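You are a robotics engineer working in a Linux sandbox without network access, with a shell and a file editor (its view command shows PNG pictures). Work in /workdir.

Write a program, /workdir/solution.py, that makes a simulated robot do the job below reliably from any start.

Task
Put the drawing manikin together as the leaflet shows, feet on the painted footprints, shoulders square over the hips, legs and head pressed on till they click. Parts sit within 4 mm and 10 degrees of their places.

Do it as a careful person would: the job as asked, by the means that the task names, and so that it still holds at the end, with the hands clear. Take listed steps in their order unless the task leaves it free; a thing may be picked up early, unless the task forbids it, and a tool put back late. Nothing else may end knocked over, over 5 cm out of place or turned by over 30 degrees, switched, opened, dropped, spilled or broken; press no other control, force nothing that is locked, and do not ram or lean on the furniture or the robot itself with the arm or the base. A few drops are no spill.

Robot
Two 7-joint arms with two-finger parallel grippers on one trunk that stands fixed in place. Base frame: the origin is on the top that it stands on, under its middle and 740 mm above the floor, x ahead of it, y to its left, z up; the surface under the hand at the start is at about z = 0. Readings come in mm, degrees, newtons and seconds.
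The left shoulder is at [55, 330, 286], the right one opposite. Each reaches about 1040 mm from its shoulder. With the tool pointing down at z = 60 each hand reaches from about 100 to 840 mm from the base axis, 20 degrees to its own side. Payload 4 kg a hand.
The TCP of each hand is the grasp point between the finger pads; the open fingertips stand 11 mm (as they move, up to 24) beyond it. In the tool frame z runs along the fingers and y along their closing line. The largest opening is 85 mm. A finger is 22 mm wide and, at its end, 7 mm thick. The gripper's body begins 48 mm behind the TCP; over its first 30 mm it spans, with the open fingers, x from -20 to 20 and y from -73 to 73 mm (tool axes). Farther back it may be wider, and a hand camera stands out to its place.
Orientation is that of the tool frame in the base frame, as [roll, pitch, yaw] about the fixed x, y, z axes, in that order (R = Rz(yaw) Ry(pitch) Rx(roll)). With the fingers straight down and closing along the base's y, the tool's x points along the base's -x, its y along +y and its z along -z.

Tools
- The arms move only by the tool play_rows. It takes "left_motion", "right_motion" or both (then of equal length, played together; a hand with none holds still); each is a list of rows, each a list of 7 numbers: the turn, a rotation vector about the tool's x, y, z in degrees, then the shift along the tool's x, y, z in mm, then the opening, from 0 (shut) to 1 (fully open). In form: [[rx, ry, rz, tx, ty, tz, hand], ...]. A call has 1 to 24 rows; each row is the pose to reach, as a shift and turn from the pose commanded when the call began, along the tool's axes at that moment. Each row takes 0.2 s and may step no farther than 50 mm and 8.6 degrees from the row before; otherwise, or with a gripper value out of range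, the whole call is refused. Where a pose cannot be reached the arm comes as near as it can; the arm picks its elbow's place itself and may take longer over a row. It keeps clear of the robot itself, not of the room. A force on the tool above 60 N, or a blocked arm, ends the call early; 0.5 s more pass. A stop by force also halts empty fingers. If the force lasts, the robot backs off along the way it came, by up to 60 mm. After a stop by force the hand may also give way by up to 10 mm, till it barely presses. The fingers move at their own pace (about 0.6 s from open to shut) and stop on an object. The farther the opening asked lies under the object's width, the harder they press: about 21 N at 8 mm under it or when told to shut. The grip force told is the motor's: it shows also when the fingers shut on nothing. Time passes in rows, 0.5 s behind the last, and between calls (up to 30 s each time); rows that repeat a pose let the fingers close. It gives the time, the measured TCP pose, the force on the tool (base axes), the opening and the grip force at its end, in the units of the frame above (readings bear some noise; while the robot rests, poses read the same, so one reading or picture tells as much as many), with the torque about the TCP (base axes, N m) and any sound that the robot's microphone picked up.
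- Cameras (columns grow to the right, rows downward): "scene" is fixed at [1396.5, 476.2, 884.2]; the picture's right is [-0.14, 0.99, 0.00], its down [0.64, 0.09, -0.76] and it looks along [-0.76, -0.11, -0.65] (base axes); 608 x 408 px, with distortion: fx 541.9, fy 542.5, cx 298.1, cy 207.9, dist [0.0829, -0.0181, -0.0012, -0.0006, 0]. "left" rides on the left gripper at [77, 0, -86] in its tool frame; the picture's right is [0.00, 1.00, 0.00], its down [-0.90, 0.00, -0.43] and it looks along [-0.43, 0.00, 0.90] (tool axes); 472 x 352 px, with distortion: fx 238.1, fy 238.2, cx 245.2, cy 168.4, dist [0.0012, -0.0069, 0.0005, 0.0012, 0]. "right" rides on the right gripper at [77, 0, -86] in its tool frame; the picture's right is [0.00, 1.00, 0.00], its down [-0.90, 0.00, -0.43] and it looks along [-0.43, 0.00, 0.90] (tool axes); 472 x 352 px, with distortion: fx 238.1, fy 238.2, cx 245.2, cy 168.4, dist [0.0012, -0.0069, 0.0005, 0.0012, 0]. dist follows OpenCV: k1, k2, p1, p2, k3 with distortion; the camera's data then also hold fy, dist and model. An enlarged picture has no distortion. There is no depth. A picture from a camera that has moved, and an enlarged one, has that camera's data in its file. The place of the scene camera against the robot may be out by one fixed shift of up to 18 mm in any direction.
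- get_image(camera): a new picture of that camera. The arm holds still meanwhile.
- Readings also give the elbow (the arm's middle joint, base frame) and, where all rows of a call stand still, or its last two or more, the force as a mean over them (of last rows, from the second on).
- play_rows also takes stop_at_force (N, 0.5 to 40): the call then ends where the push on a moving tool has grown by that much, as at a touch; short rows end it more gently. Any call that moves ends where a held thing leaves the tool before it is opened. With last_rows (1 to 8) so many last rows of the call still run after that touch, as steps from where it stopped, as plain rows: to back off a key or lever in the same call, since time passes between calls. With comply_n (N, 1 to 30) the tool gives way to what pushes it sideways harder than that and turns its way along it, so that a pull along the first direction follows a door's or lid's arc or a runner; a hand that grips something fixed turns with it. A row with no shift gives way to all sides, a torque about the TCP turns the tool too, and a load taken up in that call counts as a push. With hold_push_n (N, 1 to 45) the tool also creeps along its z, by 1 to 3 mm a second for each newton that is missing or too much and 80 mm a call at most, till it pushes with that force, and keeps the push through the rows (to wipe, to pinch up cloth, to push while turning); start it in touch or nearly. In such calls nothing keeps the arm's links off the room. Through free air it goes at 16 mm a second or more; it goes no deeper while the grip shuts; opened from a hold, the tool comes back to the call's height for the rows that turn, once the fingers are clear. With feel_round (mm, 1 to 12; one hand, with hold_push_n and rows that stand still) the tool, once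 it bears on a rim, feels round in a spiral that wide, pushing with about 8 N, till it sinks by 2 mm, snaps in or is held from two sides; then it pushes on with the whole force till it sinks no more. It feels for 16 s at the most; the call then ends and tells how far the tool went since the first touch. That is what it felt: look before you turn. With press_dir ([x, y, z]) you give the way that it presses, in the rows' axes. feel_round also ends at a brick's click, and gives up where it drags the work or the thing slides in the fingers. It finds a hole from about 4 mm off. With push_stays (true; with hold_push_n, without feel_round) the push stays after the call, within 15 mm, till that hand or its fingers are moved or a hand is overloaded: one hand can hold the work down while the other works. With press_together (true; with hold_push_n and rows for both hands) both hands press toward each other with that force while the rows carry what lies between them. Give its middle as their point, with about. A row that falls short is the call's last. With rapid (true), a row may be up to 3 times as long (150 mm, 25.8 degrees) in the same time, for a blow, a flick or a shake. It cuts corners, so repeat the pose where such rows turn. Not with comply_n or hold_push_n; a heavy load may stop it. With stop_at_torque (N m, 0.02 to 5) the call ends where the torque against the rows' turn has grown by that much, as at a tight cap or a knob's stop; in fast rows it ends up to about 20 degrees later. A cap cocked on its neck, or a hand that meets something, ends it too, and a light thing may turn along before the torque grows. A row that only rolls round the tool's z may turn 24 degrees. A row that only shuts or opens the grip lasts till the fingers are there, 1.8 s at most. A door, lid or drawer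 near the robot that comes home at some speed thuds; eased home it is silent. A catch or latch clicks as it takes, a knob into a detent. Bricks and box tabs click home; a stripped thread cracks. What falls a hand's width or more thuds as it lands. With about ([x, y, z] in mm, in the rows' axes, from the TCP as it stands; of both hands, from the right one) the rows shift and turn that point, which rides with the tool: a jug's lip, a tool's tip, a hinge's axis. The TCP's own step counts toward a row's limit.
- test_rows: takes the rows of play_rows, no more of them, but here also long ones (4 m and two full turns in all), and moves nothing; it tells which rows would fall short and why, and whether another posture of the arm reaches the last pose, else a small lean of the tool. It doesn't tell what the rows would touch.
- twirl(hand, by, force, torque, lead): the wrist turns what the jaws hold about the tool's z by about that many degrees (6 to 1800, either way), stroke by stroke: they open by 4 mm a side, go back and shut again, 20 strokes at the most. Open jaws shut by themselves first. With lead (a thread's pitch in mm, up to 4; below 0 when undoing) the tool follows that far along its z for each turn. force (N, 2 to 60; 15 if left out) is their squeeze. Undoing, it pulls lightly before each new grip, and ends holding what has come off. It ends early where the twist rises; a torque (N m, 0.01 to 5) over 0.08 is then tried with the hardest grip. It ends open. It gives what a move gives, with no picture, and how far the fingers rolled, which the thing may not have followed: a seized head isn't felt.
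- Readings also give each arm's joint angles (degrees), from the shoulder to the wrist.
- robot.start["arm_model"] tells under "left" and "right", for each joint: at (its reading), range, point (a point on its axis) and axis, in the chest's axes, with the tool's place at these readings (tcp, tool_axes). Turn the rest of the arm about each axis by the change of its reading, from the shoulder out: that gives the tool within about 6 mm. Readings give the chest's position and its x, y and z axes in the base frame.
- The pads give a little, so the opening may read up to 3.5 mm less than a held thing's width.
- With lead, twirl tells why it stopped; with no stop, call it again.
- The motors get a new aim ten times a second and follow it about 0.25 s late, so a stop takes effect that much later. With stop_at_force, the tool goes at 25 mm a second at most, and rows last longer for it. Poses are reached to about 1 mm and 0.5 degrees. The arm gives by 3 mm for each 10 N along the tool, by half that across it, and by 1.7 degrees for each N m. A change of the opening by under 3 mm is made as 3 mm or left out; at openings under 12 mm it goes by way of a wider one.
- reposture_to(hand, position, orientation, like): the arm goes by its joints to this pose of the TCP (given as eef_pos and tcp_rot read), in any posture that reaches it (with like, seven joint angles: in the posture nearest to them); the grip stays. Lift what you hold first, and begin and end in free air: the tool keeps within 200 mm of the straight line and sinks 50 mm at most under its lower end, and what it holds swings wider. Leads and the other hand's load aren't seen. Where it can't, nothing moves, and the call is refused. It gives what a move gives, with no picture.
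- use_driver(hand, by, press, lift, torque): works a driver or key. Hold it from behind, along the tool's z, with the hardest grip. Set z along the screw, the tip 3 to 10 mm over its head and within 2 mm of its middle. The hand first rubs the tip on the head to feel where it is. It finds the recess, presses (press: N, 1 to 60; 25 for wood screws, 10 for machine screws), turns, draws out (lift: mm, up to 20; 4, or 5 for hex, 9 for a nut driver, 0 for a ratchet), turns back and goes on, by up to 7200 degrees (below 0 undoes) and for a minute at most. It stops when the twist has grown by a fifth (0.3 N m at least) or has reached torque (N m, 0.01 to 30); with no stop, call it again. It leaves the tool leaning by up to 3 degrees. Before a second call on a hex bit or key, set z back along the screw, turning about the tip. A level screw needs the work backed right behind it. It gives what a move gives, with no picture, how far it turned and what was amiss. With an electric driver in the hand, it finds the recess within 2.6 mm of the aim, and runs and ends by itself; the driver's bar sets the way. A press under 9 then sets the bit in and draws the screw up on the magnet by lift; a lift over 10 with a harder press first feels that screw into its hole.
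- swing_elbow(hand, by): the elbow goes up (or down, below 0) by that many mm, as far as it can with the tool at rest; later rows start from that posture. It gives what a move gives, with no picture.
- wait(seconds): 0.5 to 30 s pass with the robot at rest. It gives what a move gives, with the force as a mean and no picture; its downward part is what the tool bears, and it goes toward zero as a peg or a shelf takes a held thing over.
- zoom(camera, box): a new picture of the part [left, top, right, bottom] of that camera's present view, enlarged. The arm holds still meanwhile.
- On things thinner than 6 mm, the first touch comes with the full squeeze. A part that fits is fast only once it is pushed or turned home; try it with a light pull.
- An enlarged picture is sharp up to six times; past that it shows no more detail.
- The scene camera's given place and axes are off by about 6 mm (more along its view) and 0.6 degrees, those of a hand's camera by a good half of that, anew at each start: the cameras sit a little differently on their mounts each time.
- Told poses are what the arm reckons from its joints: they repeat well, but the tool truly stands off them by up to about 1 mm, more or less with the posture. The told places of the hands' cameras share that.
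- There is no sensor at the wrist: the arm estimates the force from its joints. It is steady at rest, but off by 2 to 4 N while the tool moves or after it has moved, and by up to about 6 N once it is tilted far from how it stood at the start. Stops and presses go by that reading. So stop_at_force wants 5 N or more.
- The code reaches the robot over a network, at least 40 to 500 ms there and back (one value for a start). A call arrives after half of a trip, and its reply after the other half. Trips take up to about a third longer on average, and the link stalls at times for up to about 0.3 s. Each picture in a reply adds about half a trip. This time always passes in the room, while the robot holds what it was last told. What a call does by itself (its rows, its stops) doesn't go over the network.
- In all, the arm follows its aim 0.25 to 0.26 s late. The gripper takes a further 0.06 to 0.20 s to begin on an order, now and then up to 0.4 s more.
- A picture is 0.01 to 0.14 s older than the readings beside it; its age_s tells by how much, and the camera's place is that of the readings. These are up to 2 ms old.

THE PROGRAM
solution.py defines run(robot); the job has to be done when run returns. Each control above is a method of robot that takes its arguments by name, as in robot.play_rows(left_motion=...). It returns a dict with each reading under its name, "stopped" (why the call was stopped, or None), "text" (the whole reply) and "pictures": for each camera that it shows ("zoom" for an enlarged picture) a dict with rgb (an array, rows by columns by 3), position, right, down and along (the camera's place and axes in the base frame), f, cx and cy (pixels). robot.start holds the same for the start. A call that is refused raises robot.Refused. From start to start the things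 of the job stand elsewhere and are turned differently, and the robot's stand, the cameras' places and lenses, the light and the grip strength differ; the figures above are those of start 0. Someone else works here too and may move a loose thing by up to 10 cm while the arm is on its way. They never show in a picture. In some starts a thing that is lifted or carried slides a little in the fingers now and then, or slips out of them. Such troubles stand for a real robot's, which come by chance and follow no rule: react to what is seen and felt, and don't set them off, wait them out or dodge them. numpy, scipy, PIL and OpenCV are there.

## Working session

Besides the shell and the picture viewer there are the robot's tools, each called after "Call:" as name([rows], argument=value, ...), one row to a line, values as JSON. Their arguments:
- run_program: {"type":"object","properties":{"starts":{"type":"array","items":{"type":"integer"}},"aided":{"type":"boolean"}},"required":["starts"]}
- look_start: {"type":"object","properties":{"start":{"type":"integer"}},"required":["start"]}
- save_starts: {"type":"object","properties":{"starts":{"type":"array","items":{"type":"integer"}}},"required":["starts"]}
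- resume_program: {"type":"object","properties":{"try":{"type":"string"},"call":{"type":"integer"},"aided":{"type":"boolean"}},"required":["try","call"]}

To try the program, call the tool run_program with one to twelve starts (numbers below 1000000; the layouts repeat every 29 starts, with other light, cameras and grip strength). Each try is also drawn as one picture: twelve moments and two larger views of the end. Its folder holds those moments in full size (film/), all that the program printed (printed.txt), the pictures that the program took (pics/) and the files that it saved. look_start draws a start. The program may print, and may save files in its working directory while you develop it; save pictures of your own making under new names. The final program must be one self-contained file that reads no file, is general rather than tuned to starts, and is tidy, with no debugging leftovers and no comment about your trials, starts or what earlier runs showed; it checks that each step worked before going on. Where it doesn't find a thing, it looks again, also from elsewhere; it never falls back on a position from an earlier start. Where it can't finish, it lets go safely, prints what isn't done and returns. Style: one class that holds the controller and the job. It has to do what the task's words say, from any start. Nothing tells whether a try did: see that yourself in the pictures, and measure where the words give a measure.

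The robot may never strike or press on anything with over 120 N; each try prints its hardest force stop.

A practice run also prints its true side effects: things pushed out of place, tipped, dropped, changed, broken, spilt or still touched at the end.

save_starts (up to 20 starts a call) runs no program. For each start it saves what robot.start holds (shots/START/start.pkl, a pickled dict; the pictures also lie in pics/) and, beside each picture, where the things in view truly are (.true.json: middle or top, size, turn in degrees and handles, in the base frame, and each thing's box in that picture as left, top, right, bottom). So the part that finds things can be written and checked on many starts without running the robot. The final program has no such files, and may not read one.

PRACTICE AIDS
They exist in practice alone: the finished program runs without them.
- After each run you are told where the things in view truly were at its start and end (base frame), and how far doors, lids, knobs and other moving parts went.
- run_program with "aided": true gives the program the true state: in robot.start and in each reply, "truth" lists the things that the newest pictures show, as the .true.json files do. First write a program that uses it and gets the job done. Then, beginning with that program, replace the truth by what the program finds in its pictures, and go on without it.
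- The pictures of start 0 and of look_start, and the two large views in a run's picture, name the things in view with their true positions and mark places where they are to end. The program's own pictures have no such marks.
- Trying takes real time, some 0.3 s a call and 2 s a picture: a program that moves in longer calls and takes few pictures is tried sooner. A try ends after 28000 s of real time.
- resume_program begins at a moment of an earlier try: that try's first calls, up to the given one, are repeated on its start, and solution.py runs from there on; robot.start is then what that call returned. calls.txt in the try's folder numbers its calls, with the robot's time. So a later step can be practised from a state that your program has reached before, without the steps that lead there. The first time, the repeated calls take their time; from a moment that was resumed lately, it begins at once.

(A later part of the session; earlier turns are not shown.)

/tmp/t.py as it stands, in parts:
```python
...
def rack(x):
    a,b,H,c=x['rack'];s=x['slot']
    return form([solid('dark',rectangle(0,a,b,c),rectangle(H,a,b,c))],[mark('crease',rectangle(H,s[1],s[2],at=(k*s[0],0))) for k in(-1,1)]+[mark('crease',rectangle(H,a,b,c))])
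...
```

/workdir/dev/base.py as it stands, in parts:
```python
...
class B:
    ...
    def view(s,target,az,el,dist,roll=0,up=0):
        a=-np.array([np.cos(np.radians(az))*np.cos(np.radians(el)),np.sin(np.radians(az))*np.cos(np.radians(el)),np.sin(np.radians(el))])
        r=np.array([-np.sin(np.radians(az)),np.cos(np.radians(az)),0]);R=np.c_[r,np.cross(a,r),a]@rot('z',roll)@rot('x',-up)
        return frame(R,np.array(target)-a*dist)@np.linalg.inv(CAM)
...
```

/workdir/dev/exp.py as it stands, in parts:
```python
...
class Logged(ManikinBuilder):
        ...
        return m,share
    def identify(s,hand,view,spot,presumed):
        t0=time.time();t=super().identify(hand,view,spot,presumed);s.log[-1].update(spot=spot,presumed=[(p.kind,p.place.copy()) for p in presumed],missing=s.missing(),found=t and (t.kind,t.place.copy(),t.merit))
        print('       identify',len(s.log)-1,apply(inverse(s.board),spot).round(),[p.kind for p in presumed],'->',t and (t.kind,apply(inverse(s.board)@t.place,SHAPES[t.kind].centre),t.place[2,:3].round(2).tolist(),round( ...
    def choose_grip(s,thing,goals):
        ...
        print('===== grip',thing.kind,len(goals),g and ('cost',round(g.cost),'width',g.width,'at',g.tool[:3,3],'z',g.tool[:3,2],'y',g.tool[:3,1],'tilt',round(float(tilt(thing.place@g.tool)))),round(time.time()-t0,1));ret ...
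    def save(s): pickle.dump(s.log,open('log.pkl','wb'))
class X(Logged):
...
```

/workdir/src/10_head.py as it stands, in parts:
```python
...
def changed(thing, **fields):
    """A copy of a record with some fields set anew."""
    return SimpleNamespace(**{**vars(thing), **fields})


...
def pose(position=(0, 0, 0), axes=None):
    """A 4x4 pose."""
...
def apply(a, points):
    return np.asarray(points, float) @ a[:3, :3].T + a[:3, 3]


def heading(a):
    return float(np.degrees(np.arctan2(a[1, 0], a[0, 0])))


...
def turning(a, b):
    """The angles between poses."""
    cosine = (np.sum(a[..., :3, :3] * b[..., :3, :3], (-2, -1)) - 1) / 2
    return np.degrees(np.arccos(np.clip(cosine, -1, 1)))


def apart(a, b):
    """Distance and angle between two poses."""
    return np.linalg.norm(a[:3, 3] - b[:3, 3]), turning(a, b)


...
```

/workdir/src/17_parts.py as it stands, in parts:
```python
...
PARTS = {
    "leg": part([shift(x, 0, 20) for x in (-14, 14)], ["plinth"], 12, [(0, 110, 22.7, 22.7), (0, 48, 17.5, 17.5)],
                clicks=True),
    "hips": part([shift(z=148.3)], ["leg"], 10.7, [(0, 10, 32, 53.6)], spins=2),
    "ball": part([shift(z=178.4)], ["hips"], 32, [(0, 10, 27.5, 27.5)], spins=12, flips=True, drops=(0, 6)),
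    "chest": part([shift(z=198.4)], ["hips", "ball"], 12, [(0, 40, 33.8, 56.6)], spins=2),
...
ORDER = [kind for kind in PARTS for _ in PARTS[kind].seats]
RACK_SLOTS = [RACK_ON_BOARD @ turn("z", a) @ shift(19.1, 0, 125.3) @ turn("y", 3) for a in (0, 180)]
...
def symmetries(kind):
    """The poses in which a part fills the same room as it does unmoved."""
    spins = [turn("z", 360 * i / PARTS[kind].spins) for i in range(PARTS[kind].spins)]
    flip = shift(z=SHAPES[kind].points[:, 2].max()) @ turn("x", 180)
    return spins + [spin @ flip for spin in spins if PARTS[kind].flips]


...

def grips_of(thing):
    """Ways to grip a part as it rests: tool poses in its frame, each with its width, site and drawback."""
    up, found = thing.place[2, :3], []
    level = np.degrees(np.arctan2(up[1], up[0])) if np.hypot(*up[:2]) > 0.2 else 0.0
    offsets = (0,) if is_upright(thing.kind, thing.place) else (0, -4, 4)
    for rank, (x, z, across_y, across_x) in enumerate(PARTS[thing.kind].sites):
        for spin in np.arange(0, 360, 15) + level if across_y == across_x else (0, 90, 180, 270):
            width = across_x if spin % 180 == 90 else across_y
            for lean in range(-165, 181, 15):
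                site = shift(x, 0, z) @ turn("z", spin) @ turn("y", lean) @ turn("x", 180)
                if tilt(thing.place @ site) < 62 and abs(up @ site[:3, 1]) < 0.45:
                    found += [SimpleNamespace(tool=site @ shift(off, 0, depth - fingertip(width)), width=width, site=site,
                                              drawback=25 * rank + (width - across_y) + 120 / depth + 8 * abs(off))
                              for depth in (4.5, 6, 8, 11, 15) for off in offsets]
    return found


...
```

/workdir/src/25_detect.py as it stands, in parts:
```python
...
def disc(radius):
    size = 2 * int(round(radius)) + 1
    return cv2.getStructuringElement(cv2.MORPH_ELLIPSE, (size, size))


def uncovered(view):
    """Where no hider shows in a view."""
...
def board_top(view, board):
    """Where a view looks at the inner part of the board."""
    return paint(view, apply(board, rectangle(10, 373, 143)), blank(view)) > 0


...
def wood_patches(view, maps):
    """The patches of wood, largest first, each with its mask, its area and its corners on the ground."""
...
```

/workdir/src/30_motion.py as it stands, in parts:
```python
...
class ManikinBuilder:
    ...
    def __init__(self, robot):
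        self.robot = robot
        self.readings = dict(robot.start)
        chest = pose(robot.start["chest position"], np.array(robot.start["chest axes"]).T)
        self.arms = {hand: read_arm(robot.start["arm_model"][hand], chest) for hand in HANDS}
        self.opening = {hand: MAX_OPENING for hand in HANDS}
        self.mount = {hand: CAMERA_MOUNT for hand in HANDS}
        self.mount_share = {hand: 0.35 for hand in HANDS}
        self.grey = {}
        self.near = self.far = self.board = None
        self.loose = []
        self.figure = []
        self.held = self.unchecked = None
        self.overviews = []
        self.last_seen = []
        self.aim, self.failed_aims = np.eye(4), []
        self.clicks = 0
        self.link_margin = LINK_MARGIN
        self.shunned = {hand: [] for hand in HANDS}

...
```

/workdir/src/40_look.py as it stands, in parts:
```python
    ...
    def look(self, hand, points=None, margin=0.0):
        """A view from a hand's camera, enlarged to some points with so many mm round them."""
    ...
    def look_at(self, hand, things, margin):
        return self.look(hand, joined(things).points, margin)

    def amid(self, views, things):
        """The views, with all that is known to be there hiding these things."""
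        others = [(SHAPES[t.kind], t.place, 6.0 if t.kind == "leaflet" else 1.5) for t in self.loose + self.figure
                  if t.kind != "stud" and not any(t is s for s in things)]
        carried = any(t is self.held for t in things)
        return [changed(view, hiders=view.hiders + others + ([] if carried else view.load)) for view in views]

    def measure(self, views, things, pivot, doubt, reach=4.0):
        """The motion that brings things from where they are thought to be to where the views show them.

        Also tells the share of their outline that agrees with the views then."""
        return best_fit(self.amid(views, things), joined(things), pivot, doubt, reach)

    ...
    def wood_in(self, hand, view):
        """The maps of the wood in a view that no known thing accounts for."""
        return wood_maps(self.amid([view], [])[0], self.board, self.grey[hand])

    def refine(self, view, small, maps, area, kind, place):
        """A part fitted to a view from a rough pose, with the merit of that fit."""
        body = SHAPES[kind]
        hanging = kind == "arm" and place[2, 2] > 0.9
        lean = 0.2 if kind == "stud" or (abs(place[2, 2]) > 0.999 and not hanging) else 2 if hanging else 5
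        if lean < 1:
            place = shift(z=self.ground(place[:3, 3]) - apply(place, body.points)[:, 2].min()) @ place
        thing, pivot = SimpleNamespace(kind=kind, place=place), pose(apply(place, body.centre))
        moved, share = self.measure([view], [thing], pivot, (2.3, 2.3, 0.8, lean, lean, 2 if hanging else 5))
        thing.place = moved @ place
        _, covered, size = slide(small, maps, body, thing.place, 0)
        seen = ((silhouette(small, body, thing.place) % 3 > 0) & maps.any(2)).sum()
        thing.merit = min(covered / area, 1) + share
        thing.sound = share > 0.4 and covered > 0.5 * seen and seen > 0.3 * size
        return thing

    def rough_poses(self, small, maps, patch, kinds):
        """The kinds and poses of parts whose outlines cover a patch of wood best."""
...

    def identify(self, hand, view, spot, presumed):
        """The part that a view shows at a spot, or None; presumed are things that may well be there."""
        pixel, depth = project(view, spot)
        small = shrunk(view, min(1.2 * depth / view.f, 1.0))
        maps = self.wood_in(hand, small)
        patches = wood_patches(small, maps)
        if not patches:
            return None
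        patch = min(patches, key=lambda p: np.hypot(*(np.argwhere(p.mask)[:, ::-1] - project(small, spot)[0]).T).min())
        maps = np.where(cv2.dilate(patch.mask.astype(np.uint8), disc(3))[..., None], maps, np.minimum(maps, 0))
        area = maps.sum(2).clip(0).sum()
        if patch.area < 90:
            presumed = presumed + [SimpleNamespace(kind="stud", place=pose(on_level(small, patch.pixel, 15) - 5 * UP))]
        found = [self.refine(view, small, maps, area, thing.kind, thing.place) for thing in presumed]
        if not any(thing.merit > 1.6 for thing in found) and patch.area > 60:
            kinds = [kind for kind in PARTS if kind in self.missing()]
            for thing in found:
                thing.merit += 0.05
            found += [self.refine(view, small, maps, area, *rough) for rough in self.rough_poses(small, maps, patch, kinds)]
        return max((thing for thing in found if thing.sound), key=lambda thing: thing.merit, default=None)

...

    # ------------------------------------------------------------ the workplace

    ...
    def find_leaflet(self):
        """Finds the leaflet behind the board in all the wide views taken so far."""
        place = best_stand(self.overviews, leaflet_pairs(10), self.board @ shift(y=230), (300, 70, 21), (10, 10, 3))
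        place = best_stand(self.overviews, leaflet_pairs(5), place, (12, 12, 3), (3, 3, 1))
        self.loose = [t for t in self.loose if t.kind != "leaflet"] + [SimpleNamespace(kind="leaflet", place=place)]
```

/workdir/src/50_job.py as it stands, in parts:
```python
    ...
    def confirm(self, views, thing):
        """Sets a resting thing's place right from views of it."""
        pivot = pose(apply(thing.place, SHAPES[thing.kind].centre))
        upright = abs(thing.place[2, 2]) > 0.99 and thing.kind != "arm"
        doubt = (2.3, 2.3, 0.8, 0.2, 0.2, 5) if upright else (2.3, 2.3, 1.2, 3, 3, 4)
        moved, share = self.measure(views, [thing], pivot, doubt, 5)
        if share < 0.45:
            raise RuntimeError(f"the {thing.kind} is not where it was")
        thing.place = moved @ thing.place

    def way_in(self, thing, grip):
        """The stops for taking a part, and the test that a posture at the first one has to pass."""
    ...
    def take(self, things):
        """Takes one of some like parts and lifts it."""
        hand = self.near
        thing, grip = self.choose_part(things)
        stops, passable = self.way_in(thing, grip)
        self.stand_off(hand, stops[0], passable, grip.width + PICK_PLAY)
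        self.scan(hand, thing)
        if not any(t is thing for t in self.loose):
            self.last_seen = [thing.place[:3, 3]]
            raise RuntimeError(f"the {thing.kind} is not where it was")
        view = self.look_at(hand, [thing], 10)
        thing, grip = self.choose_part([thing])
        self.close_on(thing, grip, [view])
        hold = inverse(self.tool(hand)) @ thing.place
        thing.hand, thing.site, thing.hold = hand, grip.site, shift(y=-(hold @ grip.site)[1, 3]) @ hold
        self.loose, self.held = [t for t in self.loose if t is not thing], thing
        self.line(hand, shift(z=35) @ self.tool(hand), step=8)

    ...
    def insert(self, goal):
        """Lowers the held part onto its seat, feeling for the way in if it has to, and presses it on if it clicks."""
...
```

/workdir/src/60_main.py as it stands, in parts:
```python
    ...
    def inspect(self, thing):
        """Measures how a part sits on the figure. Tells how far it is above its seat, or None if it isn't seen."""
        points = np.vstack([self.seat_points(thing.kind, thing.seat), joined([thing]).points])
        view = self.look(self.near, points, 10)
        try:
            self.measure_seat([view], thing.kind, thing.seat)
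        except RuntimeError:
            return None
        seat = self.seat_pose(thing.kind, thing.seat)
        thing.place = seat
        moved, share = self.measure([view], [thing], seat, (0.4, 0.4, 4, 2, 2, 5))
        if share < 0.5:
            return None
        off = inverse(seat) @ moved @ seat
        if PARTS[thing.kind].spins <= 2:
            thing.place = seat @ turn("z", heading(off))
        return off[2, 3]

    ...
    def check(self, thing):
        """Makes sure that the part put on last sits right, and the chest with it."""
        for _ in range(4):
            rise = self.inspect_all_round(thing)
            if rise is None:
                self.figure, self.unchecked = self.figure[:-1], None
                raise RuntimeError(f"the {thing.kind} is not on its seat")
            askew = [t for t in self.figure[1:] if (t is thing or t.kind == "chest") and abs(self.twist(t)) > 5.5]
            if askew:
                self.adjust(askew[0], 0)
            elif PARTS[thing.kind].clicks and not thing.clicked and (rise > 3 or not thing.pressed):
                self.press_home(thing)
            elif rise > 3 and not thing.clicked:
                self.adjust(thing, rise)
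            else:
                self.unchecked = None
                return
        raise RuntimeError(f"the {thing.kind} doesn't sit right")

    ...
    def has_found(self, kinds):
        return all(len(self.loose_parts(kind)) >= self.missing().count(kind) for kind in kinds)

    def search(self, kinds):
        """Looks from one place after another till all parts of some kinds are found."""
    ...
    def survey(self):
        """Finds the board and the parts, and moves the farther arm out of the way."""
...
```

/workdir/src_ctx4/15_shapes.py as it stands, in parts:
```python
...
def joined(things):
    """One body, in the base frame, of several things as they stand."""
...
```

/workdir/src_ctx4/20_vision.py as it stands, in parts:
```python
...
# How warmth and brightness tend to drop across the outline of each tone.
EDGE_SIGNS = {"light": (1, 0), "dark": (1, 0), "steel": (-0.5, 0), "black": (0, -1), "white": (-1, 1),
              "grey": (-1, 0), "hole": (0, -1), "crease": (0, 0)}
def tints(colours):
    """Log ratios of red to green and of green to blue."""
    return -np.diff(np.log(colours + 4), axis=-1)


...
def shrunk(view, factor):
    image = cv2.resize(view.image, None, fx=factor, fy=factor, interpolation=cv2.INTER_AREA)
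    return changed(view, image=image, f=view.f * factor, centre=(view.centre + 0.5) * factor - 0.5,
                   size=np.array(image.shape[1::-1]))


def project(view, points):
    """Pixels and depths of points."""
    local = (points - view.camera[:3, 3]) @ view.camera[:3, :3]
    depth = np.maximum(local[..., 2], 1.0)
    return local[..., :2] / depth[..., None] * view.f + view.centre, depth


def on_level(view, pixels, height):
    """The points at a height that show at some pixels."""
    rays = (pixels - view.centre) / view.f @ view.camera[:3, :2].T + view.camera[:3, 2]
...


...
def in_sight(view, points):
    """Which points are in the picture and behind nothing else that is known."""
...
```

View /tmp/a.png

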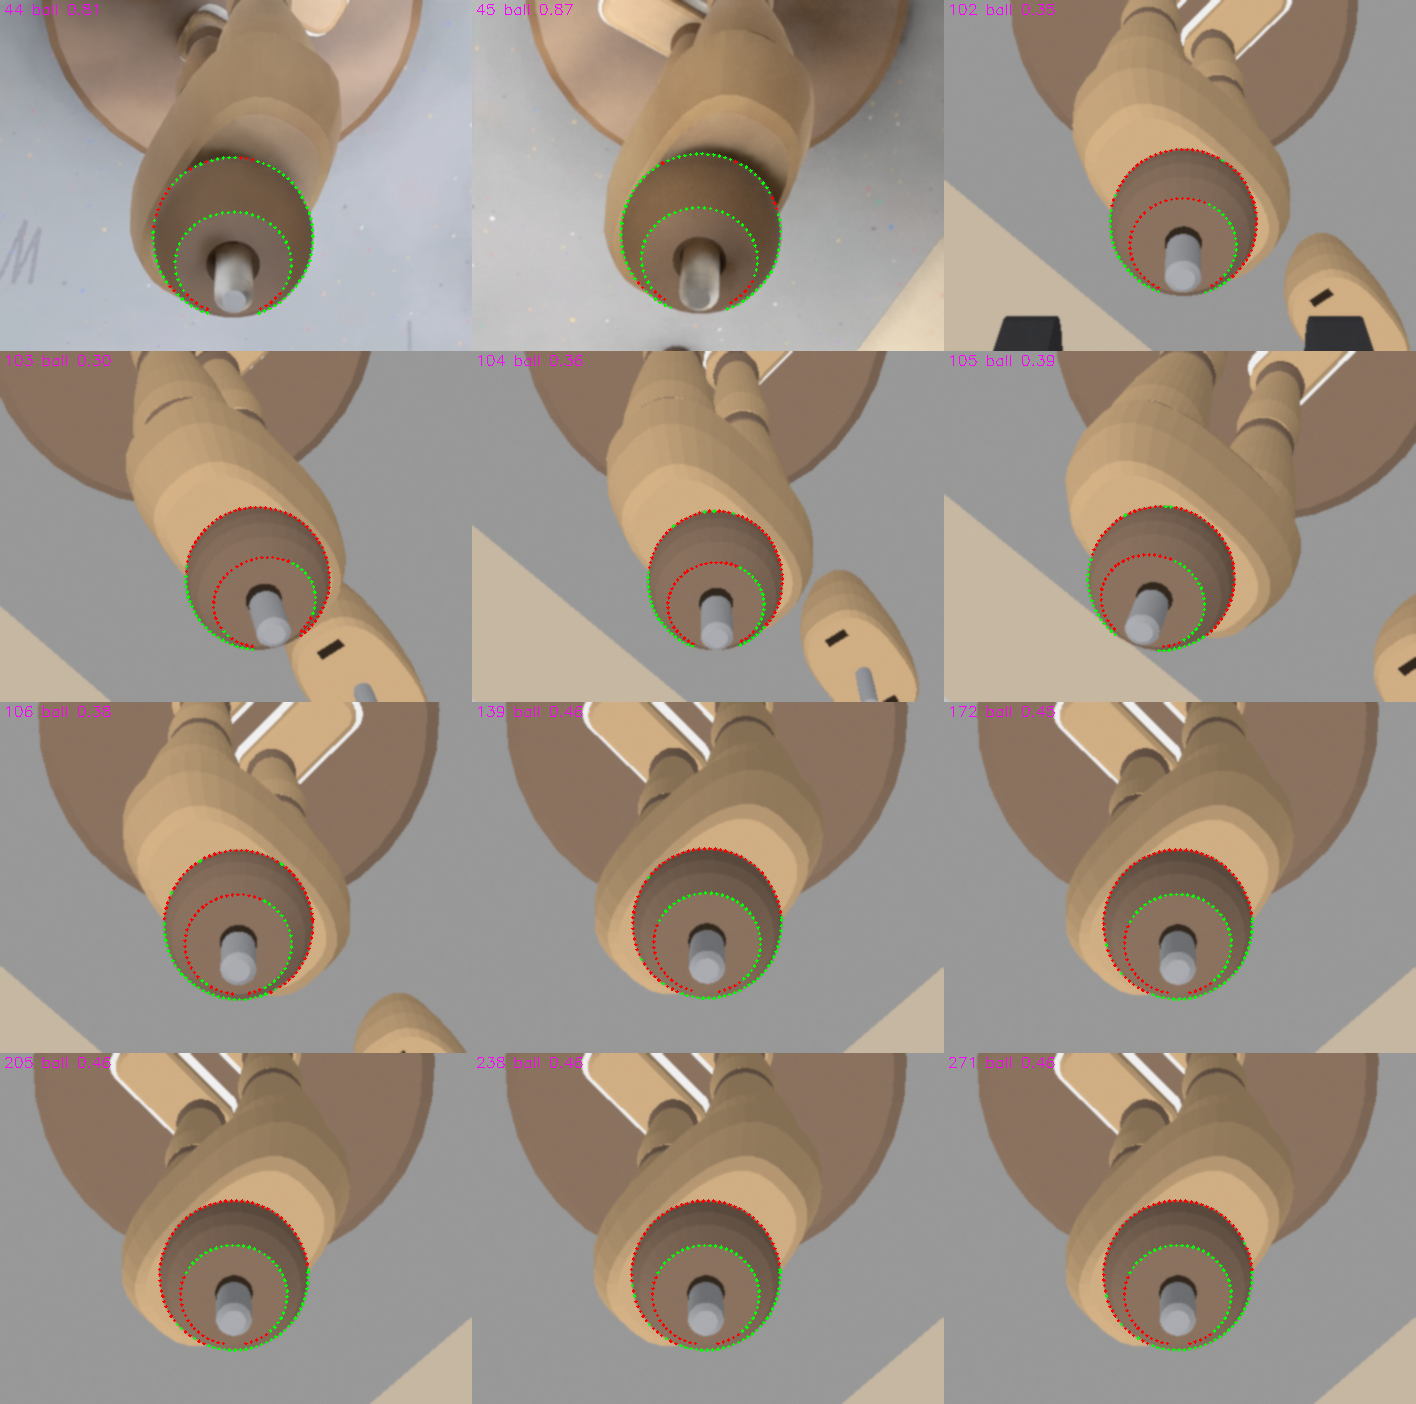

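```bash
cd /workdir; python3 - <<'E'
p='src/20_vision.py';s=open(p).read()
s=s.replace('"dark": (1, 0),','"dark": (1, -0.5),')
open(p,'w').write(s)
p='src/40_look.py';s=open(p).read()
a=s.index('    def identify');b=s.index('    # ------------------------------------------------------------ the workplace')
s=s[:a]+'''    def identify(self, hand, view, spot, presumed=None):
        """What a view shows at a spot, where some known part may be presumed.

        Tells the part, or None, and whether there is any wood at all."""
        small = shrunk(view, min(1.2 * project(view, spot)[1] / view.f, 1.0))
        maps, pixel = self.wood_in(hand, small), project(small, spot)[0]
        patches = wood_patches(small, maps)
        if not patches:
            return None, False
        patch = min(patches, key=lambda patch: cdist([pixel[::-1]], np.argwhere(patch.mask)).min())
        maps = np.where(cv2.dilate(patch.mask.astype(np.uint8), disc(3))[..., None], maps, np.minimum(maps, 0))
        guesses = [(presumed.kind, presumed.place)] if presumed else []
        if patch.area < 90:
            guesses.append(("stud", pose(on_level(small, patch.pixel, 15) - 5 * UP)))
        found = [self.refine(view, small, maps, *guess) for guess in guesses]
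        if not any(thing.merit > 1.55 for thing in found) and patch.area > 60:
            guesses = self.rough_poses(small, maps, patch, [kind for kind in PARTS if kind in self.sought()])
            found += [changed(thing, merit=thing.merit - 0.05)
                      for thing in (self.refine(view, small, maps, *guess) for guess in guesses)]
        return max((thing for thing in found if thing.sound), key=lambda thing: thing.merit, default=None), True

    def missing(self):
        """The kinds of the parts that the figure still lacks, in their order."""
        left = list(ORDER)
        for thing in self.figure[1:]:
            left.remove(thing.kind)
        return left

    def sought(self):
        """The kinds of the parts that may be lying about."""
        return self.missing() + ([self.unchecked.kind] if self.unchecked else [])

    def forget(self, thing):
        self.loose = [t for t in self.loose if t is not thing]

    def recheck(self, hand, thing, strict):
        """Looks whether a known part is still where it was. Unless strict, it counts as there in case of doubt."""
        self.forget(thing)
        points = apply(thing.place, SHAPES[thing.kind].points)
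        found, wood = self.identify(hand, self.look(hand, points, 22), points.mean(0), thing)
        if found is not None and found.kind == thing.kind:
            place = min((found.place @ same for same in symmetries(thing.kind)), key=lambda p: turning(p, thing.place))
            thing.place, found = place, thing
        if found is not None or (wood and not strict):
            self.loose.append(found or thing)

    def check_rack(self, hand, whole):
        """Looks for arms in those slots of the rack in which none is known."""
        for slot in RACK_SLOTS:
            arm = SimpleNamespace(kind="arm", place=self.board @ slot)
            vacant = all(apart(t.place, arm.place)[0] > 15 for t in self.loose)
            if vacant and in_sight(whole, joined([arm]).points).all():
                moved, share = self.measure([self.look_at(hand, [arm], 15)], [arm], arm.place, (2.3, 2.3, 1, 2, 2, 3))
                if share > 0.55:
                    self.loose.append(changed(arm, place=moved @ arm.place))

    def take_grey(self, hand, whole):
        """Notes the tint that the grey board has in a hand's camera."""
        bare = board_top(whole, self.board) & uncovered(self.amid([whole], [])[0]) & (whole.image.max(2) < 245)
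        if bare.sum() > 6000:
            self.grey[hand] = np.median(tints(whole.image[bare]), 0)

    def scan(self, hand, target=None):
        """Brings what is known of the parts in a hand's sight up to date, or of those round one part only."""
        whole = self.look(hand)
        if target is None and len(self.overviews) < 7:
            self.overviews.append(whole)
            self.find_leaflet()
        self.take_grey(hand, whole)
        if target is None and not self.has_found(["arm"]):
            self.check_rack(hand, whole)

        def wanted(point):
            return target is None or np.linalg.norm((point - target.place[:3, 3])[:2]) < 150

        for thing in [t for t in self.loose if t.kind in PARTS and not is_hanging(t) and wanted(t.place[:3, 3])]:
            if thing is target or in_sight(self.amid([whole], [thing])[0], joined([thing]).points).mean() > 0.9:
                self.recheck(hand, thing, thing is target)
        tried = []
        for _ in range(20):
            patches = [patch for patch in wood_patches(whole, self.wood_in(hand, whole))
                       if wanted(patch.middle) and patch.area > (0 if target else 60)
                       and not any((mask & patch.mask).sum() > 0.7 * (mask | patch.mask).sum() for mask in tried)]
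            if not patches:
                break
            tried.append(patches[0].mask)
            found, _ = self.identify(hand, self.look(hand, patches[0].corners, 25), patches[0].middle)
            self.loose += [found] if found else []

'''+s[b:]
s=s.replace("    def refine(self, view, small, maps, area, kind, place):","    def refine(self, view, small, maps, kind, place):")
s=s.replace('''        hanging = kind == "arm" and place[2, 2] > 0.9
        lean = 0.2 if kind == "stud" or (abs(place[2, 2]) > 0.999 and not hanging) else 2 if hanging else 5
        if lean < 1:
''','''        standing = abs(place[2, 2]) > 0.999
        if standing:
''')
s=s.replace("(2.3, 2.3, 0.8, lean, lean, 2 if hanging else 5))","(2.3, 2.3, 0.8, *[0.2 if standing else 5] * 2, 5))")
s=s.replace("min(covered / area, 1) + share","min(covered / max(maps.sum(2).clip(0).sum(), 1), 1) + share")
open(p,'w').write(s)
p='src/30_motion.py';s=open(p).read()
s=s.replace("        self.grey = {}\n","        self.grey = {hand: np.zeros(2) for hand in HANDS}\n")
open(p,'w').write(s)
p='src/17_parts.py';s=open(p).read()
s=s.replace('''def grips_of(thing):''','''def is_hanging(thing):
    """Whether a loose thing is an arm on the rack."""
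    return thing.kind == "arm" and thing.place[2, 3] > 100


def grips_of(thing):''')
open(p,'w').write(s)
p='src/50_job.py';s=open(p).read()
s=s.replace('''        if share < 0.45:
            raise RuntimeError(f"the {thing.kind} is not where it was")
        thing.place''','''        if share < 0.45:
            self.forget(thing)
            self.last_seen = [thing.place[:3, 3]]
            raise RuntimeError(f"the {thing.kind} is not where it was")
        thing.place''')
s=s.replace('''        view = self.look_at(hand, [thing], 10)
        thing, grip''','''        view = self.look_at(hand, [thing], 10)
        self.confirm([view], thing)
        thing, grip''')
s=s.replace('''        self.loose, self.held = [t for t in self.loose if t is not thing], thing
''','''        self.forget(thing)
        self.held = thing
''')
open(p,'w').write(s)
p='src/60_main.py';s=open(p).read()
s=s.replace("        if share < 0.5:\n","        if share < 0.45:\n")
s=s.replace('''            if rise is None:
                self.figure, self.unchecked = self.figure[:-1], None
                raise RuntimeError(f"the {thing.kind} is not on its seat")
''','''            if rise is None:
                self.search([thing.kind])
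                if self.has_found([thing.kind]):
                    self.figure, self.unchecked = self.figure[:-1], None
                    raise RuntimeError(f"the {thing.kind} has fallen off")
                print(f"The {thing.kind} doesn't show clearly on its seat, but it went on and lies nowhere else.")
                rise = 0.0
''')
s=s.replace("self.missing().count(kind) for kind in kinds","self.sought().count(kind) for kind in kinds")
open(p,'w').write(s)
p='dev/exp.py';s=open(p).read()
s=s.replace("def identify(s,hand,view,spot,presumed):\n        t0=time.time();t=super().identify(hand,view,spot,presumed);","def identify(s,hand,view,spot,known=None):\n        t0=time.time();t,wood=super().identify(hand,view,spot,known);presumed=[known] if known else [];")
s=s.replace("round(t.merit,2)),round(time.time()-t0,1));return t","round(float(t.merit),2)),round(time.time()-t0,1));return t,wood")
s=s.replace("missing=s.missing()","missing=s.sought()")
open(p,'w').write(s)
E
cat > solution.py <<'E'
import sys; sys.path.insert(0,'/workdir/dev')
from exp import *
def run(robot):
    b=Logged(robot)
    try:
        b.survey();b.report()
    finally: b.save()
E
python3 - <<'E'
p='/workdir/dev/exp.py';s=open(p).read()
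s=s.replace('''    def save(s)''','''    def report(s):
        print('BOARD',s.board[:2,3],round(heading(s.board),1),'mounts',[((s.mount[h]-CAMERA_MOUNT)[:3,3],round(float(s.mount_share[h]),2)) for h in HANDS])
        for t in s.loose:
            P=SHAPES[t.kind].points;print('LOOSE',t.kind,apply(t.place,(P.min(0)+P.max(0))/2),'yaw',round(heading(t.place)),'tilt',round(float(np.degrees(np.arccos(np.clip(t.place[2,2],-1,1))))))
    def save(s)''')
open(p,'w').write(s)
E
cd dev; export OMP_NUM_THREADS=1 OPENBLAS_NUM_THREADS=1; (timeout 400 python3 fake.py 0 > /tmp/o0 2>&1 & timeout 400 python3 fake.py 8 > /tmp/o8 2>&1; wait); for k in 0 8; do grep -vE "play|repo| fit |identify" /tmp/o$k | sed 's/array//g' | cut -c1-150 | head -32; done
```

```text
===== grip leg 2 ('cost', 43, 'width', 22.7, 'at', ([  0. ,  -0. , 119.1]), 'z', ([-0.,  0., -1.]), 'y', ([-1.,  0.,  0.]), 'tilt', 0) 1.8
===== grip leg 2 ('cost', 42, 'width', 22.7, 'at', ([  0. ,  -0. , 119.1]), 'z', ([-0.,  0., -1.]), 'y', ([-1.,  0.,  0.]), 'tilt', 0) 1.8
FAKE seated leg [-0.1  0.1 -1.2] -0.1
===== grip leg 1 ('cost', 50, 'width', 22.7, 'at', ([  0. ,  -0. , 119.1]), 'z', ([-0.,  0., -1.]), 'y', ([-0.5,  0.9,  0. ]), 'tilt', 0) 2.3
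===== grip leg 1 ('cost', 28, 'width', 22.7, 'at', ([  0. ,  -0. , 119.1]), 'z', ([-0.,  0., -1.]), 'y', ([-0.5,  0.9,  0. ]), 'tilt', 0) 1.4
FAKE seated leg [ 0.2  0.2 -1.5] -0.9
===== grip hips 2 ('cost', 123, 'width', 32, 'at', ([-8.7, -0. , 25.1]), 'z', ([ 0.5,  0. , -0.9]), 'y', ([0., 1., 0.]), 'tilt', 30) 0.4
===== grip hips 2 ('cost', 113, 'width', 32, 'at', ([-8.7, -0. , 25.1]), 'z', ([ 0.5,  0. , -0.9]), 'y', ([0., 1., 0.]), 'tilt', 30) 0.3
FAKE seated hips [ 0.5 -0.1 -1.1] 0.4
===== grip ball 48 ('cost', 40, 'width', 27.5, 'at', ([ 0. , -0. , 25.8]), 'z', ([-0.,  0., -1.]), 'y', ([-0.9,  0.5,  0. ]), 'tilt', 0) 1.2
===== grip ball 48 ('cost', 24, 'width', 27.5, 'at', ([ 0. , -0. , 25.8]), 'z', ([-0.,  0., -1.]), 'y', ([-0.9,  0.5,  0. ]), 'tilt', 0) 0.9
FAKE seated ball [ 0.1  0.2 -1. ] -60.3
===== grip chest 2 ('cost', 43, 'width', 56.6, 'at', ([ 0. , -0. , 44.7]), 'z', ([-0.,  0., -1.]), 'y', ([-1.,  0.,  0.]), 'tilt', 0) 0.5
===== grip chest 2 ('cost', 39, 'width', 56.6, 'at', ([ 0. , -0. , 44.7]), 'z', ([-0.,  0., -1.]), 'y', ([-1.,  0.,  0.]), 'tilt', 0) 0.4
FAKE seated chest [ 0.   0.  -0.9] 0.2
===== grip arm 2 ('cost', 65, 'width', 18.8, 'at', ([20.5,  0. , 14.3]), 'z', ([ 0., -0., -1.]), 'y', ([ 0., -1.,  0.]), 'tilt', 3) 0.5
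===== grip arm 2 ('cost', 18, 'width', 18.8, 'at', ([20.5,  0. ,  5.3]), 'z', ([ 0., -0., -1.]), 'y', ([ 0., -1.,  0.]), 'tilt', 3) 0.3
FAKE seated arm [ 0.1  0.2 -1. ] 0.7
===== grip arm 1 ('cost', 34, 'width', 18.8, 'at', ([20.5, -0. , 14.3]), 'z', ([ 0.,  0., -1.]), 'y', ([0., 1., 0.]), 'tilt', 3) 0.3
===== grip arm 1 ('cost', 78, 'width', 18.8, 'at', ([25.6, -0. , 15.1]), 'z', ([-0.3,  0. , -1. ]), 'y', ([0., 1., 0.]), 'tilt', 18) 0.2
FAKE seated arm [ 0.1  0.2 -1.1] 0.2
===== grip neck 72 ('cost', 48, 'width', 15, 'at', ([-0. ,  0. , 25.9]), 'z', ([ 0., -0., -1.]), 'y', ([ 0.9, -0.5,  0. ]), 'tilt', 0) 1.1
===== grip neck 72 ('cost', 37, 'width', 15, 'at', ([-0. ,  0. , 25.9]), 'z', ([ 0., -0., -1.]), 'y', ([ 0.9, -0.5,  0. ]), 'tilt', 0) 0.5
FAKE seated neck [-0.1 -0.1 -1. ] 131.4
The neck doesn't show clearly on its seat, but it went on and lies nowhere else.
===== grip head 12 ('cost', 63, 'width', 27, 'at', ([-0. , -2.3, 27.5]), 'z', ([ 0. ,  0.3, -1. ]), 'y', ([ 1., -0.,  0.]), 'tilt', 15) 1.4
===== grip head 12 ('cost', 58, 'width', 27, 'at', ([-0. , -2.3, 27.5]), 'z', ([ 0. ,  0.3, -1. ]), 'y', ([ 1., -0.,  0.]), 'tilt', 15) 1.4
FAKE seated head [ 0.  -0.2 -1. ] 139.0
The manikin is put together.
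FAKE END clock 380.7 cpu 145 seated 9
===== grip leg 2 ('cost', 20, 'width', 22.7, 'at', ([ -0. ,   0. , 119.1]), 'z', ([ 0., -0., -1.]), 'y', ([ 0.7, -0.7,  0. ]), 'tilt', 0) 1.7
===== grip leg 2 ('cost', 13, 'width', 22.7, 'at', ([ -0. ,   0. , 119.1]), 'z', ([ 0., -0., -1.]), 'y', ([ 0.7, -0.7,  0. ]), 'tilt', 0) 0.6
FAKE seated leg [-0.1 -0.2 -1.2] 0.2
===== grip leg 1 ('cost', 22, 'width', 22.7, 'at', ([ -0. ,   0. , 119.1]), 'z', ([ 0., -0., -1.]), 'y', ([ 0.5, -0.9,  0. ]), 'tilt', 0) 0.9
===== grip leg 1 ('cost', 19, 'width', 22.7, 'at', ([ -0. ,   0. , 119.1]), 'z', ([ 0., -0., -1.]), 'y', ([ 0.5, -0.9,  0. ]), 'tilt', 0) 0.7
FAKE seated leg [-0.2  0.1 -1.5] 0.8
===== grip hips 2 ('cost', 68, 'width', 32, 'at', ([-0. , -0. , 25.4]), 'z', ([ 0.,  0., -1.]), 'y', ([0., 1., 0.]), 'tilt', 0) 0.8
===== grip hips 2 ('cost', 35, 'width', 32, 'at', ([-0. , -0. , 25.4]), 'z', ([ 0.,  0., -1.]), 'y', ([0., 1., 0.]), 'tilt', 0) 0.2
FAKE seated hips [ 0.1 -0.1 -1.1] -0.3
===== grip ball 48 ('cost', 129, 'width', 27.5, 'at', ([ 9.7, -9.7, 23.7]), 'z', ([-0.5,  0.5, -0.7]), 'y', ([0.7, 0.7, 0. ]), 'tilt', 12) 0.8
===== grip ball 48 ('cost', 123, 'width', 27.5, 'at', ([  8.6, -10.6,  -3.7]), 'z', ([-0.4,  0.5,  0.7]), 'y', ([ 0.8,  0.6, -0. ]), 'tilt', 13) 1.2
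FAKE seated ball [-0.1 -0.1 -0.7] 155.1
===== grip chest 2 ('cost', 53, 'width', 33.8, 'at', ([-0. , -0. , 48.3]), 'z', ([ 0.,  0., -1.]), 'y', ([0., 1., 0.]), 'tilt', 0) 0.7
===== grip chest 2 ('cost', 27, 'width', 33.8, 'at', ([-0. , -0. , 48.3]), 'z', ([ 0.,  0., -1.]), 'y', ([0., 1., 0.]), 'tilt', 0) 0.2
FAKE seated chest [ 0.2 -0.1 -0.9] -0.6
===== grip arm 2 ('cost', 72, 'width', 18.8, 'at', ([20.5, -0. , 14.3]), 'z', ([ 0.,  0., -1.]), 'y', ([0., 1., 0.]), 'tilt', 3) 0.5
===== grip arm 2 ('cost', 101, 'width', 18.8, 'at', ([25.6, -0. , 15.1]), 'z', ([-0.3,  0. , -1. ]), 'y', ([0., 1., 0.]), 'tilt', 18) 0.2
FAKE seated arm [ 0.2 -0.2 -1.1] -0.6
===== grip arm 1 ('cost', 49, 'width', 18.8, 'at', ([20.5,  0. , 14.3]), 'z', ([ 0., -0., -1.]), 'y', ([ 0., -1.,  0.]), 'tilt', 3) 0.3
===== grip arm 1 ('cost', 37, 'width', 18.8, 'at', ([20.5,  0. ,  5.3]), 'z', ([ 0., -0., -1.]), 'y', ([ 0., -1.,  0.]), 'tilt', 3) 0.5
FAKE seated arm [ 0.2 -0.3 -0.9] -1.3
===== grip neck 72 ('cost', 236, 'width', 15, 'at', ([19. , -2.5, 11.1]), 'z', ([-1. ,  0.1, -0.3]), 'y', ([-0.1, -1. ,  0. ]), 'tilt', 14) 1.0
===== grip neck 72 ('cost', 227, 'width', 15, 'at', ([19.1, -2.1, 11.1]), 'z', ([-1. ,  0.1, -0.3]), 'y', ([-0.1, -1. ,  0. ]), 'tilt', 15) 0.6
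FAKE seated neck [-0.   0.2  7.2] -134.1
===== grip head 12 None 0.2
===== grip head 96 ('cost', 209, 'width', 27, 'at', ([ 2.4, -5.9,  7.9]), 'z', ([-0.2,  0.5,  0.9]), 'y', ([ 0.9,  0.4, -0. ]), 'tilt', 11) 2.5
===== grip head 12 ('cost', 21, 'width', 27, 'at', ([-0. , -0. , 27.9]), 'z', ([ 0.,  0., -1.]), 'y', ([1. , 0.3, 0. ]), 'tilt', 0) 1.4
Trying again: the hand can't get at the head.
===== grip head 12 ('cost', 23, 'width', 27, 'at', ([-0. ,  0. , 27.9]), 'z', ([ 0., -0., -1.]), 'y', ([ 1. , -0.3,  0. ]), 'tilt', 0) 1.6
===== grip head 12 ('cost', 18, 'width', 27, 'at', ([-0. ,  0. , 27.9]), 'z', ([ 0., -0., -1.]), 'y', ([ 1. , -0.3,  0. ]), 'tilt', 0) 1.0
Trying again: the arm finds no way there.
Trying again: the arm finds no way there.
```

Call:
run_program(starts=[88,89,95,97,98,99,100,103,19,107,110,76])

```text
start 88: the program crashed; ended at 22 s after 15 calls; force stops 0; side effects: none; picture: runs/013_start88/film.png
truly, at the start (base frame, mm): manikin hips middle [694.0, -409.0, 41.0], turned -14.0 degrees; waist ball middle [630.0, -341.0, 20.0], turned -165.0 degrees; manikin chest middle [322.0, -31.0, 47.0], turned -68.0 degrees; manikin arm middle [168.0, -158.0, 81.0], turned -45.0 degrees; manikin arm middle [125.0, -115.0, 81.0], turned 135.0 degrees; manikin neck middle [462.0, -111.0, 7.0], turned -49.0 degrees; manikin leg middle [488.0, -256.0, 80.0], turned 56.0 degrees; manikin leg middle [569.0, -470.0, 80.0], turned 24.0 degrees; manikin head middle [282.0, -226.0, 28.0], turned 34.0 degrees; leaflet middle [241.0, -538.0, 133.0], turned 137.0 degrees; weighted plinth middle [359.0, -278.0, 26.0], turned 135.0 degrees; manikin work board middle [380.0, -257.0, 68.0], turned 135.0 degrees
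truly, at the end (base frame, mm): manikin hips middle [694.0, -409.0, 41.0], turned -14.0 degrees; waist ball middle [630.0, -341.0, 20.0], turned -165.0 degrees; manikin chest middle [322.0, -31.0, 47.0], turned -68.0 degrees; manikin arm middle [168.0, -158.0, 81.0], turned -45.0 degrees; manikin arm middle [125.0, -115.0, 81.0], turned 135.0 degrees; manikin neck middle [462.0, -111.0, 7.0], turned -49.0 degrees; manikin leg middle [488.0, -256.0, 80.0], turned 56.0 degrees; manikin leg middle [569.0, -470.0, 80.0], turned 24.0 degrees; manikin head middle [282.0, -226.0, 28.0], turned 34.0 degrees; weighted plinth middle [359.0, -278.0, 26.0], turned 135.0 degrees; manikin work board middle [380.0, -257.0, 68.0], turned 135.0 degrees; leaflet middle [241.0, -538.0, 133.0], turned 137.0 degrees
  14.6 play l 9  [ 214.8 -137.7  303. ] q [ 56  28 -26  73  12  81  99] F [-1.   1.1 -0.3] w 85.2 0.1 
       fit find_workplace 4 ['board', 'plinth', 'rack', 'arm', 'arm'] [ 0.6  1.  -0. ] [0.  0.  0.3] 0.23
  17.4 play l 3  [153.6 -73.  302.1] q [ 57  17 -27  89   8  76  95] F [-2.   0.6 -0.5] w 85.2 0.0 
       fit find_workplace 7 ['board', 'plinth', 'rack', 'arm', 'arm'] [-0.2 -1.7  0. ] [-0.  -0.  -0.1] 0.25
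  21.0 play l 5  [ 278.5 -203.1  300.6] q [ 58  41 -23  51  15  91 104] F [-1.9  1.2  1.4] w 85.2 0.0 
       fit find_workplace 10 ['board', 'plinth', 'rack', 'arm', 'arm'] [-3.  -2.5 -0. ] [-0.  -0.  -0.3] 0.31
Traceback (most recent call last):
  File "solution.py", line 6, in run
    b.survey();b.report()
    ~~~~~~~~^^
  File "/tmp/built_5248.py", line 1945, in survey
    self.find_workplace()
    ~~~~~~~~~~~~~~~~~~~^^
  File "/tmp/built_5248.py", line 1500, in find_workplace
    raise RuntimeError("the work board is not to be seen")
RuntimeError: the work board is not to be seen

start 89: the program ran to its end; ended at 217 s after 68 calls; force stops 0; side effects: none; picture: runs/013_start89/film.png
truly, at the start (base frame, mm): manikin hips middle [253.0, 123.0, 41.0], turned 67.0 degrees; waist ball middle [413.0, 212.0, 20.0], turned -159.0 degrees; manikin chest middle [492.0, 198.0, 47.0], turned 101.0 degrees; manikin arm middle [549.0, 539.0, 81.0], turned -135.0 degrees; manikin arm middle [592.0, 583.0, 81.0], turned 45.0 degrees; manikin neck middle [522.0, 627.0, 6.0], turned 40.0 degrees; manikin leg middle [313.0, 231.0, 80.0], turned -32.0 degrees; manikin leg middle [11.0, 135.0, 20.0], turned 113.0 degrees; manikin head middle [617.0, 530.0, 28.0], turned -91.0 degrees; weighted plinth middle [429.0, 349.0, 26.0], turned 45.0 degrees; manikin work board middle [450.0, 327.0, 68.0], turned 45.0 degrees; leaflet middle [257.0, 566.0, 133.0], turned 41.0 degrees
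truly, at the end (base frame, mm): manikin hips middle [253.0, 123.0, 41.0], turned 67.0 degrees; waist ball middle [413.0, 212.0, 20.0], turned -159.0 degrees; manikin chest middle [492.0, 198.0, 47.0], turned 101.0 degrees; manikin arm middle [549.0, 539.0, 81.0], turned -135.0 degrees; manikin arm middle [592.0, 583.0, 81.0], turned 45.0 degrees; manikin neck middle [522.0, 627.0, 6.0], turned 40.0 degrees; manikin leg middle [313.0, 231.0, 80.0], turned -32.0 degrees; manikin leg middle [11.0, 135.0, 20.0], turned 113.0 degrees; manikin head middle [617.0, 530.0, 28.0], turned -91.0 degrees
5,  23.7]), [0.86, -0.35, 0.36], 1.67) 7.5
 152.2 play l 7  [577.1 302.4 302.1] q [147 -52  92  70  53 101 141] F [-0.8  0.1  1.5] w 85.1 0.1 
       identify 40 [ -54. -122.   49.] ['chest'] -> ('chest', array([ -54.9, -120.7,   36.5]), [0.0, -0.0, 1.0], 1.86) 0.1
       identify 41 [281.  22.  24.] ['head'] -> ('head', array([270. ,  22.1,  29.7]), [-0.0, 0.0, 1.0], 1.7) 8.7
       identify 42 [65. 15. 20.] [] -> None 10.1
 176.3 play l 9  [237.1 300.7 300.6] q [100 -40  42 123  26  89 114] F [2.  1.1 0.7] w 85.1 0.0 
       identify 44 [-276.   -4.   39.] ['hips'] -> ('hips', array([-276.6,   -4.5,   26.7]), [0.0, -0.0, 1.0], 1.72) 0.1
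       identify 45 [-148.   31.   78.] ['leg'] -> ('leg', array([-149.6,   29.8,   78.3]), [0.0, 0.0, 1.0], 1.49) 3.7
       identify 46 [ -55. -121.   49.] ['chest'] -> ('chest', array([ -55.1, -123.2,   37.5]), [0.0, -0.0, 1.0], 1.89) 0.1
 185.7 play l 7  [414.1 441.3 302.7] q [106 -46  76  98  44  94 118] F [0.  0.7 0.6] w 85.1 0.1 
       identify 48 [272. 159.   6.] ['neck'] -> ('neck', array([272.3, 158.3,   6.1]), [0.0, -0.0, 1.0], 1.69) 0.1
       identify 49 [-99. -56.  20.] ['ball'] -> ('ball', array([-101.7,  -54.9,   20. ]), [0.0, -0.0, 1.0], 1.81) 0.1
       identify 50 [270.  22.  30.] ['head'] -> ('head', array([269.6,  21.7,  29.7]), [0.0, -0.0, 1.0], 1.64) 0.1
       identify 51 [ -55. -123.   50.] ['chest'] -> ('chest', array([ -56.1, -121.4,   36.8]), [0.0, -0.0, 1.0], 1.79) 0.1
 197.5 repo l 0  [265.4 -16.8 306.2] q [165 -28  93 101  16  66  47] F [1.4 0.8 1.5] w 85.1 0.0 
 198.8 play l 2  [266.7 -16.8 306.2] q [165 -29  93 101  16  66  47] F [0.7 1.  1.1] w 85.1 0.0 
       identify 53 [-389.  156.   14.] ['head'] -> ('leg', array([-434.8,  176. ,   11.9]), [-0.0, -1.0, 0.01], 1.77) 16.0
       identify 54 [-277.   -4.   39.] ['hips'] -> ('hips', array([-274.6,   -4.9,   26.4]), [0.0, -0.0, 1.0], 1.82) 0.1
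BOARD [444.9 322.5] 45.3 mounts [(array([-2.3, -1.4,  3.8]), 0.77), (array([-1.5,  2.7,  0.5]), 0.78)]
LOOSE rack [563.8 556.4  72.5] yaw 45 tilt 0
LOOSE arm [585.4 578.2  81.3] yaw 45 tilt 3
LOOSE arm [542.3 534.7  81.3] yaw -135 tilt 3
LOOSE leaflet [270.3 539.7 132.6] yaw 41 tilt 0
LOOSE leg [314.1 230.1  79.6] yaw -32 tilt 0
LOOSE neck [523.8 627.4   6.1] yaw -5 tilt 0
LOOSE ball [412.4 211.6  20. ] yaw -7 tilt 0
LOOSE head [619.  529.3  28.3] yaw -154 tilt 0
LOOSE chest [491.6 197.2  46.3] yaw 100 tilt 0
LOOSE leg [ 12.7 136.7  20.1] yaw 112 tilt 90
LOOSE hips [255.2 123.8  41. ] yaw 67 tilt 0

start 95: the program ran to its end; ended at 105 s after 27 calls; force stops 0; side effects: none; picture: runs/013_start95/film.png
truly, at the start (base frame, mm): manikin hips middle [586.0, -663.0, 41.0], turned 22.0 degrees; waist ball middle [641.0, -287.0, 13.0], turned -89.0 degrees; manikin chest middle [317.0, -86.0, 47.0], turned 83.0 degrees; manikin arm middle [239.0, -229.0, 81.0], turned -45.0 degrees; manikin arm middle [195.0, -185.0, 81.0], turned 135.0 degrees; manikin neck middle [492.0, -103.0, 7.0], turned -56.0 degrees; manikin leg middle [574.0, -318.0, 80.0], turned 130.0 degrees; manikin leg middle [476.0, -439.0, 80.0], turned 150.0 degrees; manikin head middle [328.0, -286.0, 28.0], turned 23.0 degrees; weighted plinth middle [429.0, -349.0, 26.0], turned 135.0 degrees; manikin work board middle [450.0, -327.0, 68.0], turned 135.0 degrees; leaflet middle [246.0, -576.0, 133.0], turned 138.0 degrees
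truly, at the end (base frame, mm): manikin hips middle [586.0, -663.0, 41.0], turned 22.0 degrees; waist ball middle [641.0, -287.0, 13.0], turned -89.0 degrees; manikin chest middle [317.0, -86.0, 47.0], turned 83.0 degrees; manikin arm middle [239.0, -229.0, 81.0], turned -45.0 degrees; manikin arm middle [195.0, -185.0, 81.0], turned 135.0 degrees; manikin neck middle [492.0, -103.0, 7.0], turned -56.0 degrees; manikin leg middle [574.0, -318.0, 80.0], turned 130.0 degrees; manikin leg middle [476.0, -439.0, 80.0], turned 150.0 degrees; manikin head middle [328.0, -286.0, 28.0], turned 23.0 degrees; weighted plinth middle [429.0, -349.0, 26.0], turned 135.0 degrees; manikin work board middle [450.0, -327.0, 68.0], turned 135.0 degrees; leaflet middle [246.0, -576.0, 133.0], turned 138.0 degrees
arm'] [-1.1 -0.4 -0.1] [ 0.  -0.  -0.1] 0.61
       identify 6 [-145. -119.   20.] [] -> ('leg', array([-84.9, -86.2,  78.1]), [0.0, 0.0, 1.0], 1.62) 40.0
       identify 7 [260. -90.  20.] [] -> ('chest', array([260.1, -76.9,  36.7]), [-0.0, 0.0, 1.0], 1.76) 47.4
       identify 8 [-334.  152.   20.] [] -> ('hips', array([-335.7,  139.8,   26.1]), [0.0, 0.0, 1.0], 1.77) 52.5
       identify 9 [106.  56.  20.] [] -> ('head', array([111. ,  56.2,  29.7]), [0.0, -0.0, 1.0], 1.73) 31.7
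       identify 10 [-104. -158.   20.] [] -> ('ball', array([-109.5, -162.8,   13.5]), [0.75, 0.45, 0.49], 1.27) 35.9
       identify 11 [ 128. -179.   20.] [] -> ('neck', array([ 124.2, -188.9,    7.5]), [0.38, 0.92, -0.0], 1.7) 17.6
  71.2 play l 24  [328.6  71.6 316.7] q [ 71  10  33  96  -6  76 -45] F [ 1.8 -2.8  1.7] w 85.2 0.1 
  76.3 play l 23  [399.2 329.3 329.6] q [  58    6   65   99   -5   78 -172] F [-0.6 -1.5  0.2] w 85.2 0.1 
  77.8 play r 4  [ 399.7 -309.4  302.2] q [117 -32  81 104  32  83 138] F [-0.2  0.6 -1.5] w 85.2 0.2 
       identify 15 [-85. -86.  78.] ['leg'] -> ('leg', array([-86.5, -90.3,  78.2]), [0.0, -0.0, 1.0], 1.58) 0.6
       identify 16 [260. -77.  49.] ['chest'] -> ('chest', array([260.1, -78.3,  37.4]), [0.0, 0.0, 1.0], 1.8) 0.1
       identify 17 [-336.  140.   39.] ['hips'] -> ('hips', array([-340.2,  135.5,   25.9]), [0.0, -0.0, 1.0], 1.73) 47.0
       identify 18 [111.  56.  30.] ['head'] -> ('head', array([109.9,  54.1,  29.9]), [0.0, 0.0, 1.0], 1.77) 0.1
       identify 19 [-110. -163.   13.] ['ball'] -> ('ball', array([-112.2, -168.7,   13.8]), [0.38, -0.91, 0.18], 1.36) 7.8
       identify 20 [ 124. -189.    8.] ['neck'] -> ('neck', array([ 124.4, -192.7,    7.9]), [0.38, 0.93, 0.02], 1.76) 1.2
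       identify 21 [-145.   61.   20.] [] -> ('leg', array([-106.6,   64.5,   77.9]), [-0.0, -0.0, 1.0], 1.49) 8.9
BOARD [ 444.6 -324. ] 134.9 mounts [(array([-2. ,  0.1,  2.2]), 0.75), (array([ 3.2, -4.2, -5.8]), 0.73)]
LOOSE rack [ 211.5 -203.3   72.5] yaw 135 tilt 0
LOOSE arm [ 189.9 -181.6   81.3] yaw 135 tilt 3
LOOSE arm [ 233.1 -225.    81.3] yaw -45 tilt 3
LOOSE leaflet [ 255.  -545.   132.6] yaw 139 tilt 0
LOOSE leg [ 575.9 -316.4   79.7] yaw 129 tilt 0
LOOSE chest [316.6 -84.4  46.9] yaw 83 tilt 0
LOOSE hips [ 588.6 -660.7   40.5] yaw 22 tilt 0
LOOSE head [ 328.8 -284.3   28.5] yaw -3 tilt 0
LOOSE ball [ 643.3 -284.4   13.8] yaw -15 tilt 100
LOOSE neck [493.4 -99.9   7.9] yaw 125 tilt 89
LOOSE leg [ 478.2 -438.    79.3] yaw 150 tilt 0

start 97: the program ran to its end; ended at 113 s after 40 calls; force stops 0; side effects: none; picture: runs/013_start97/film.png
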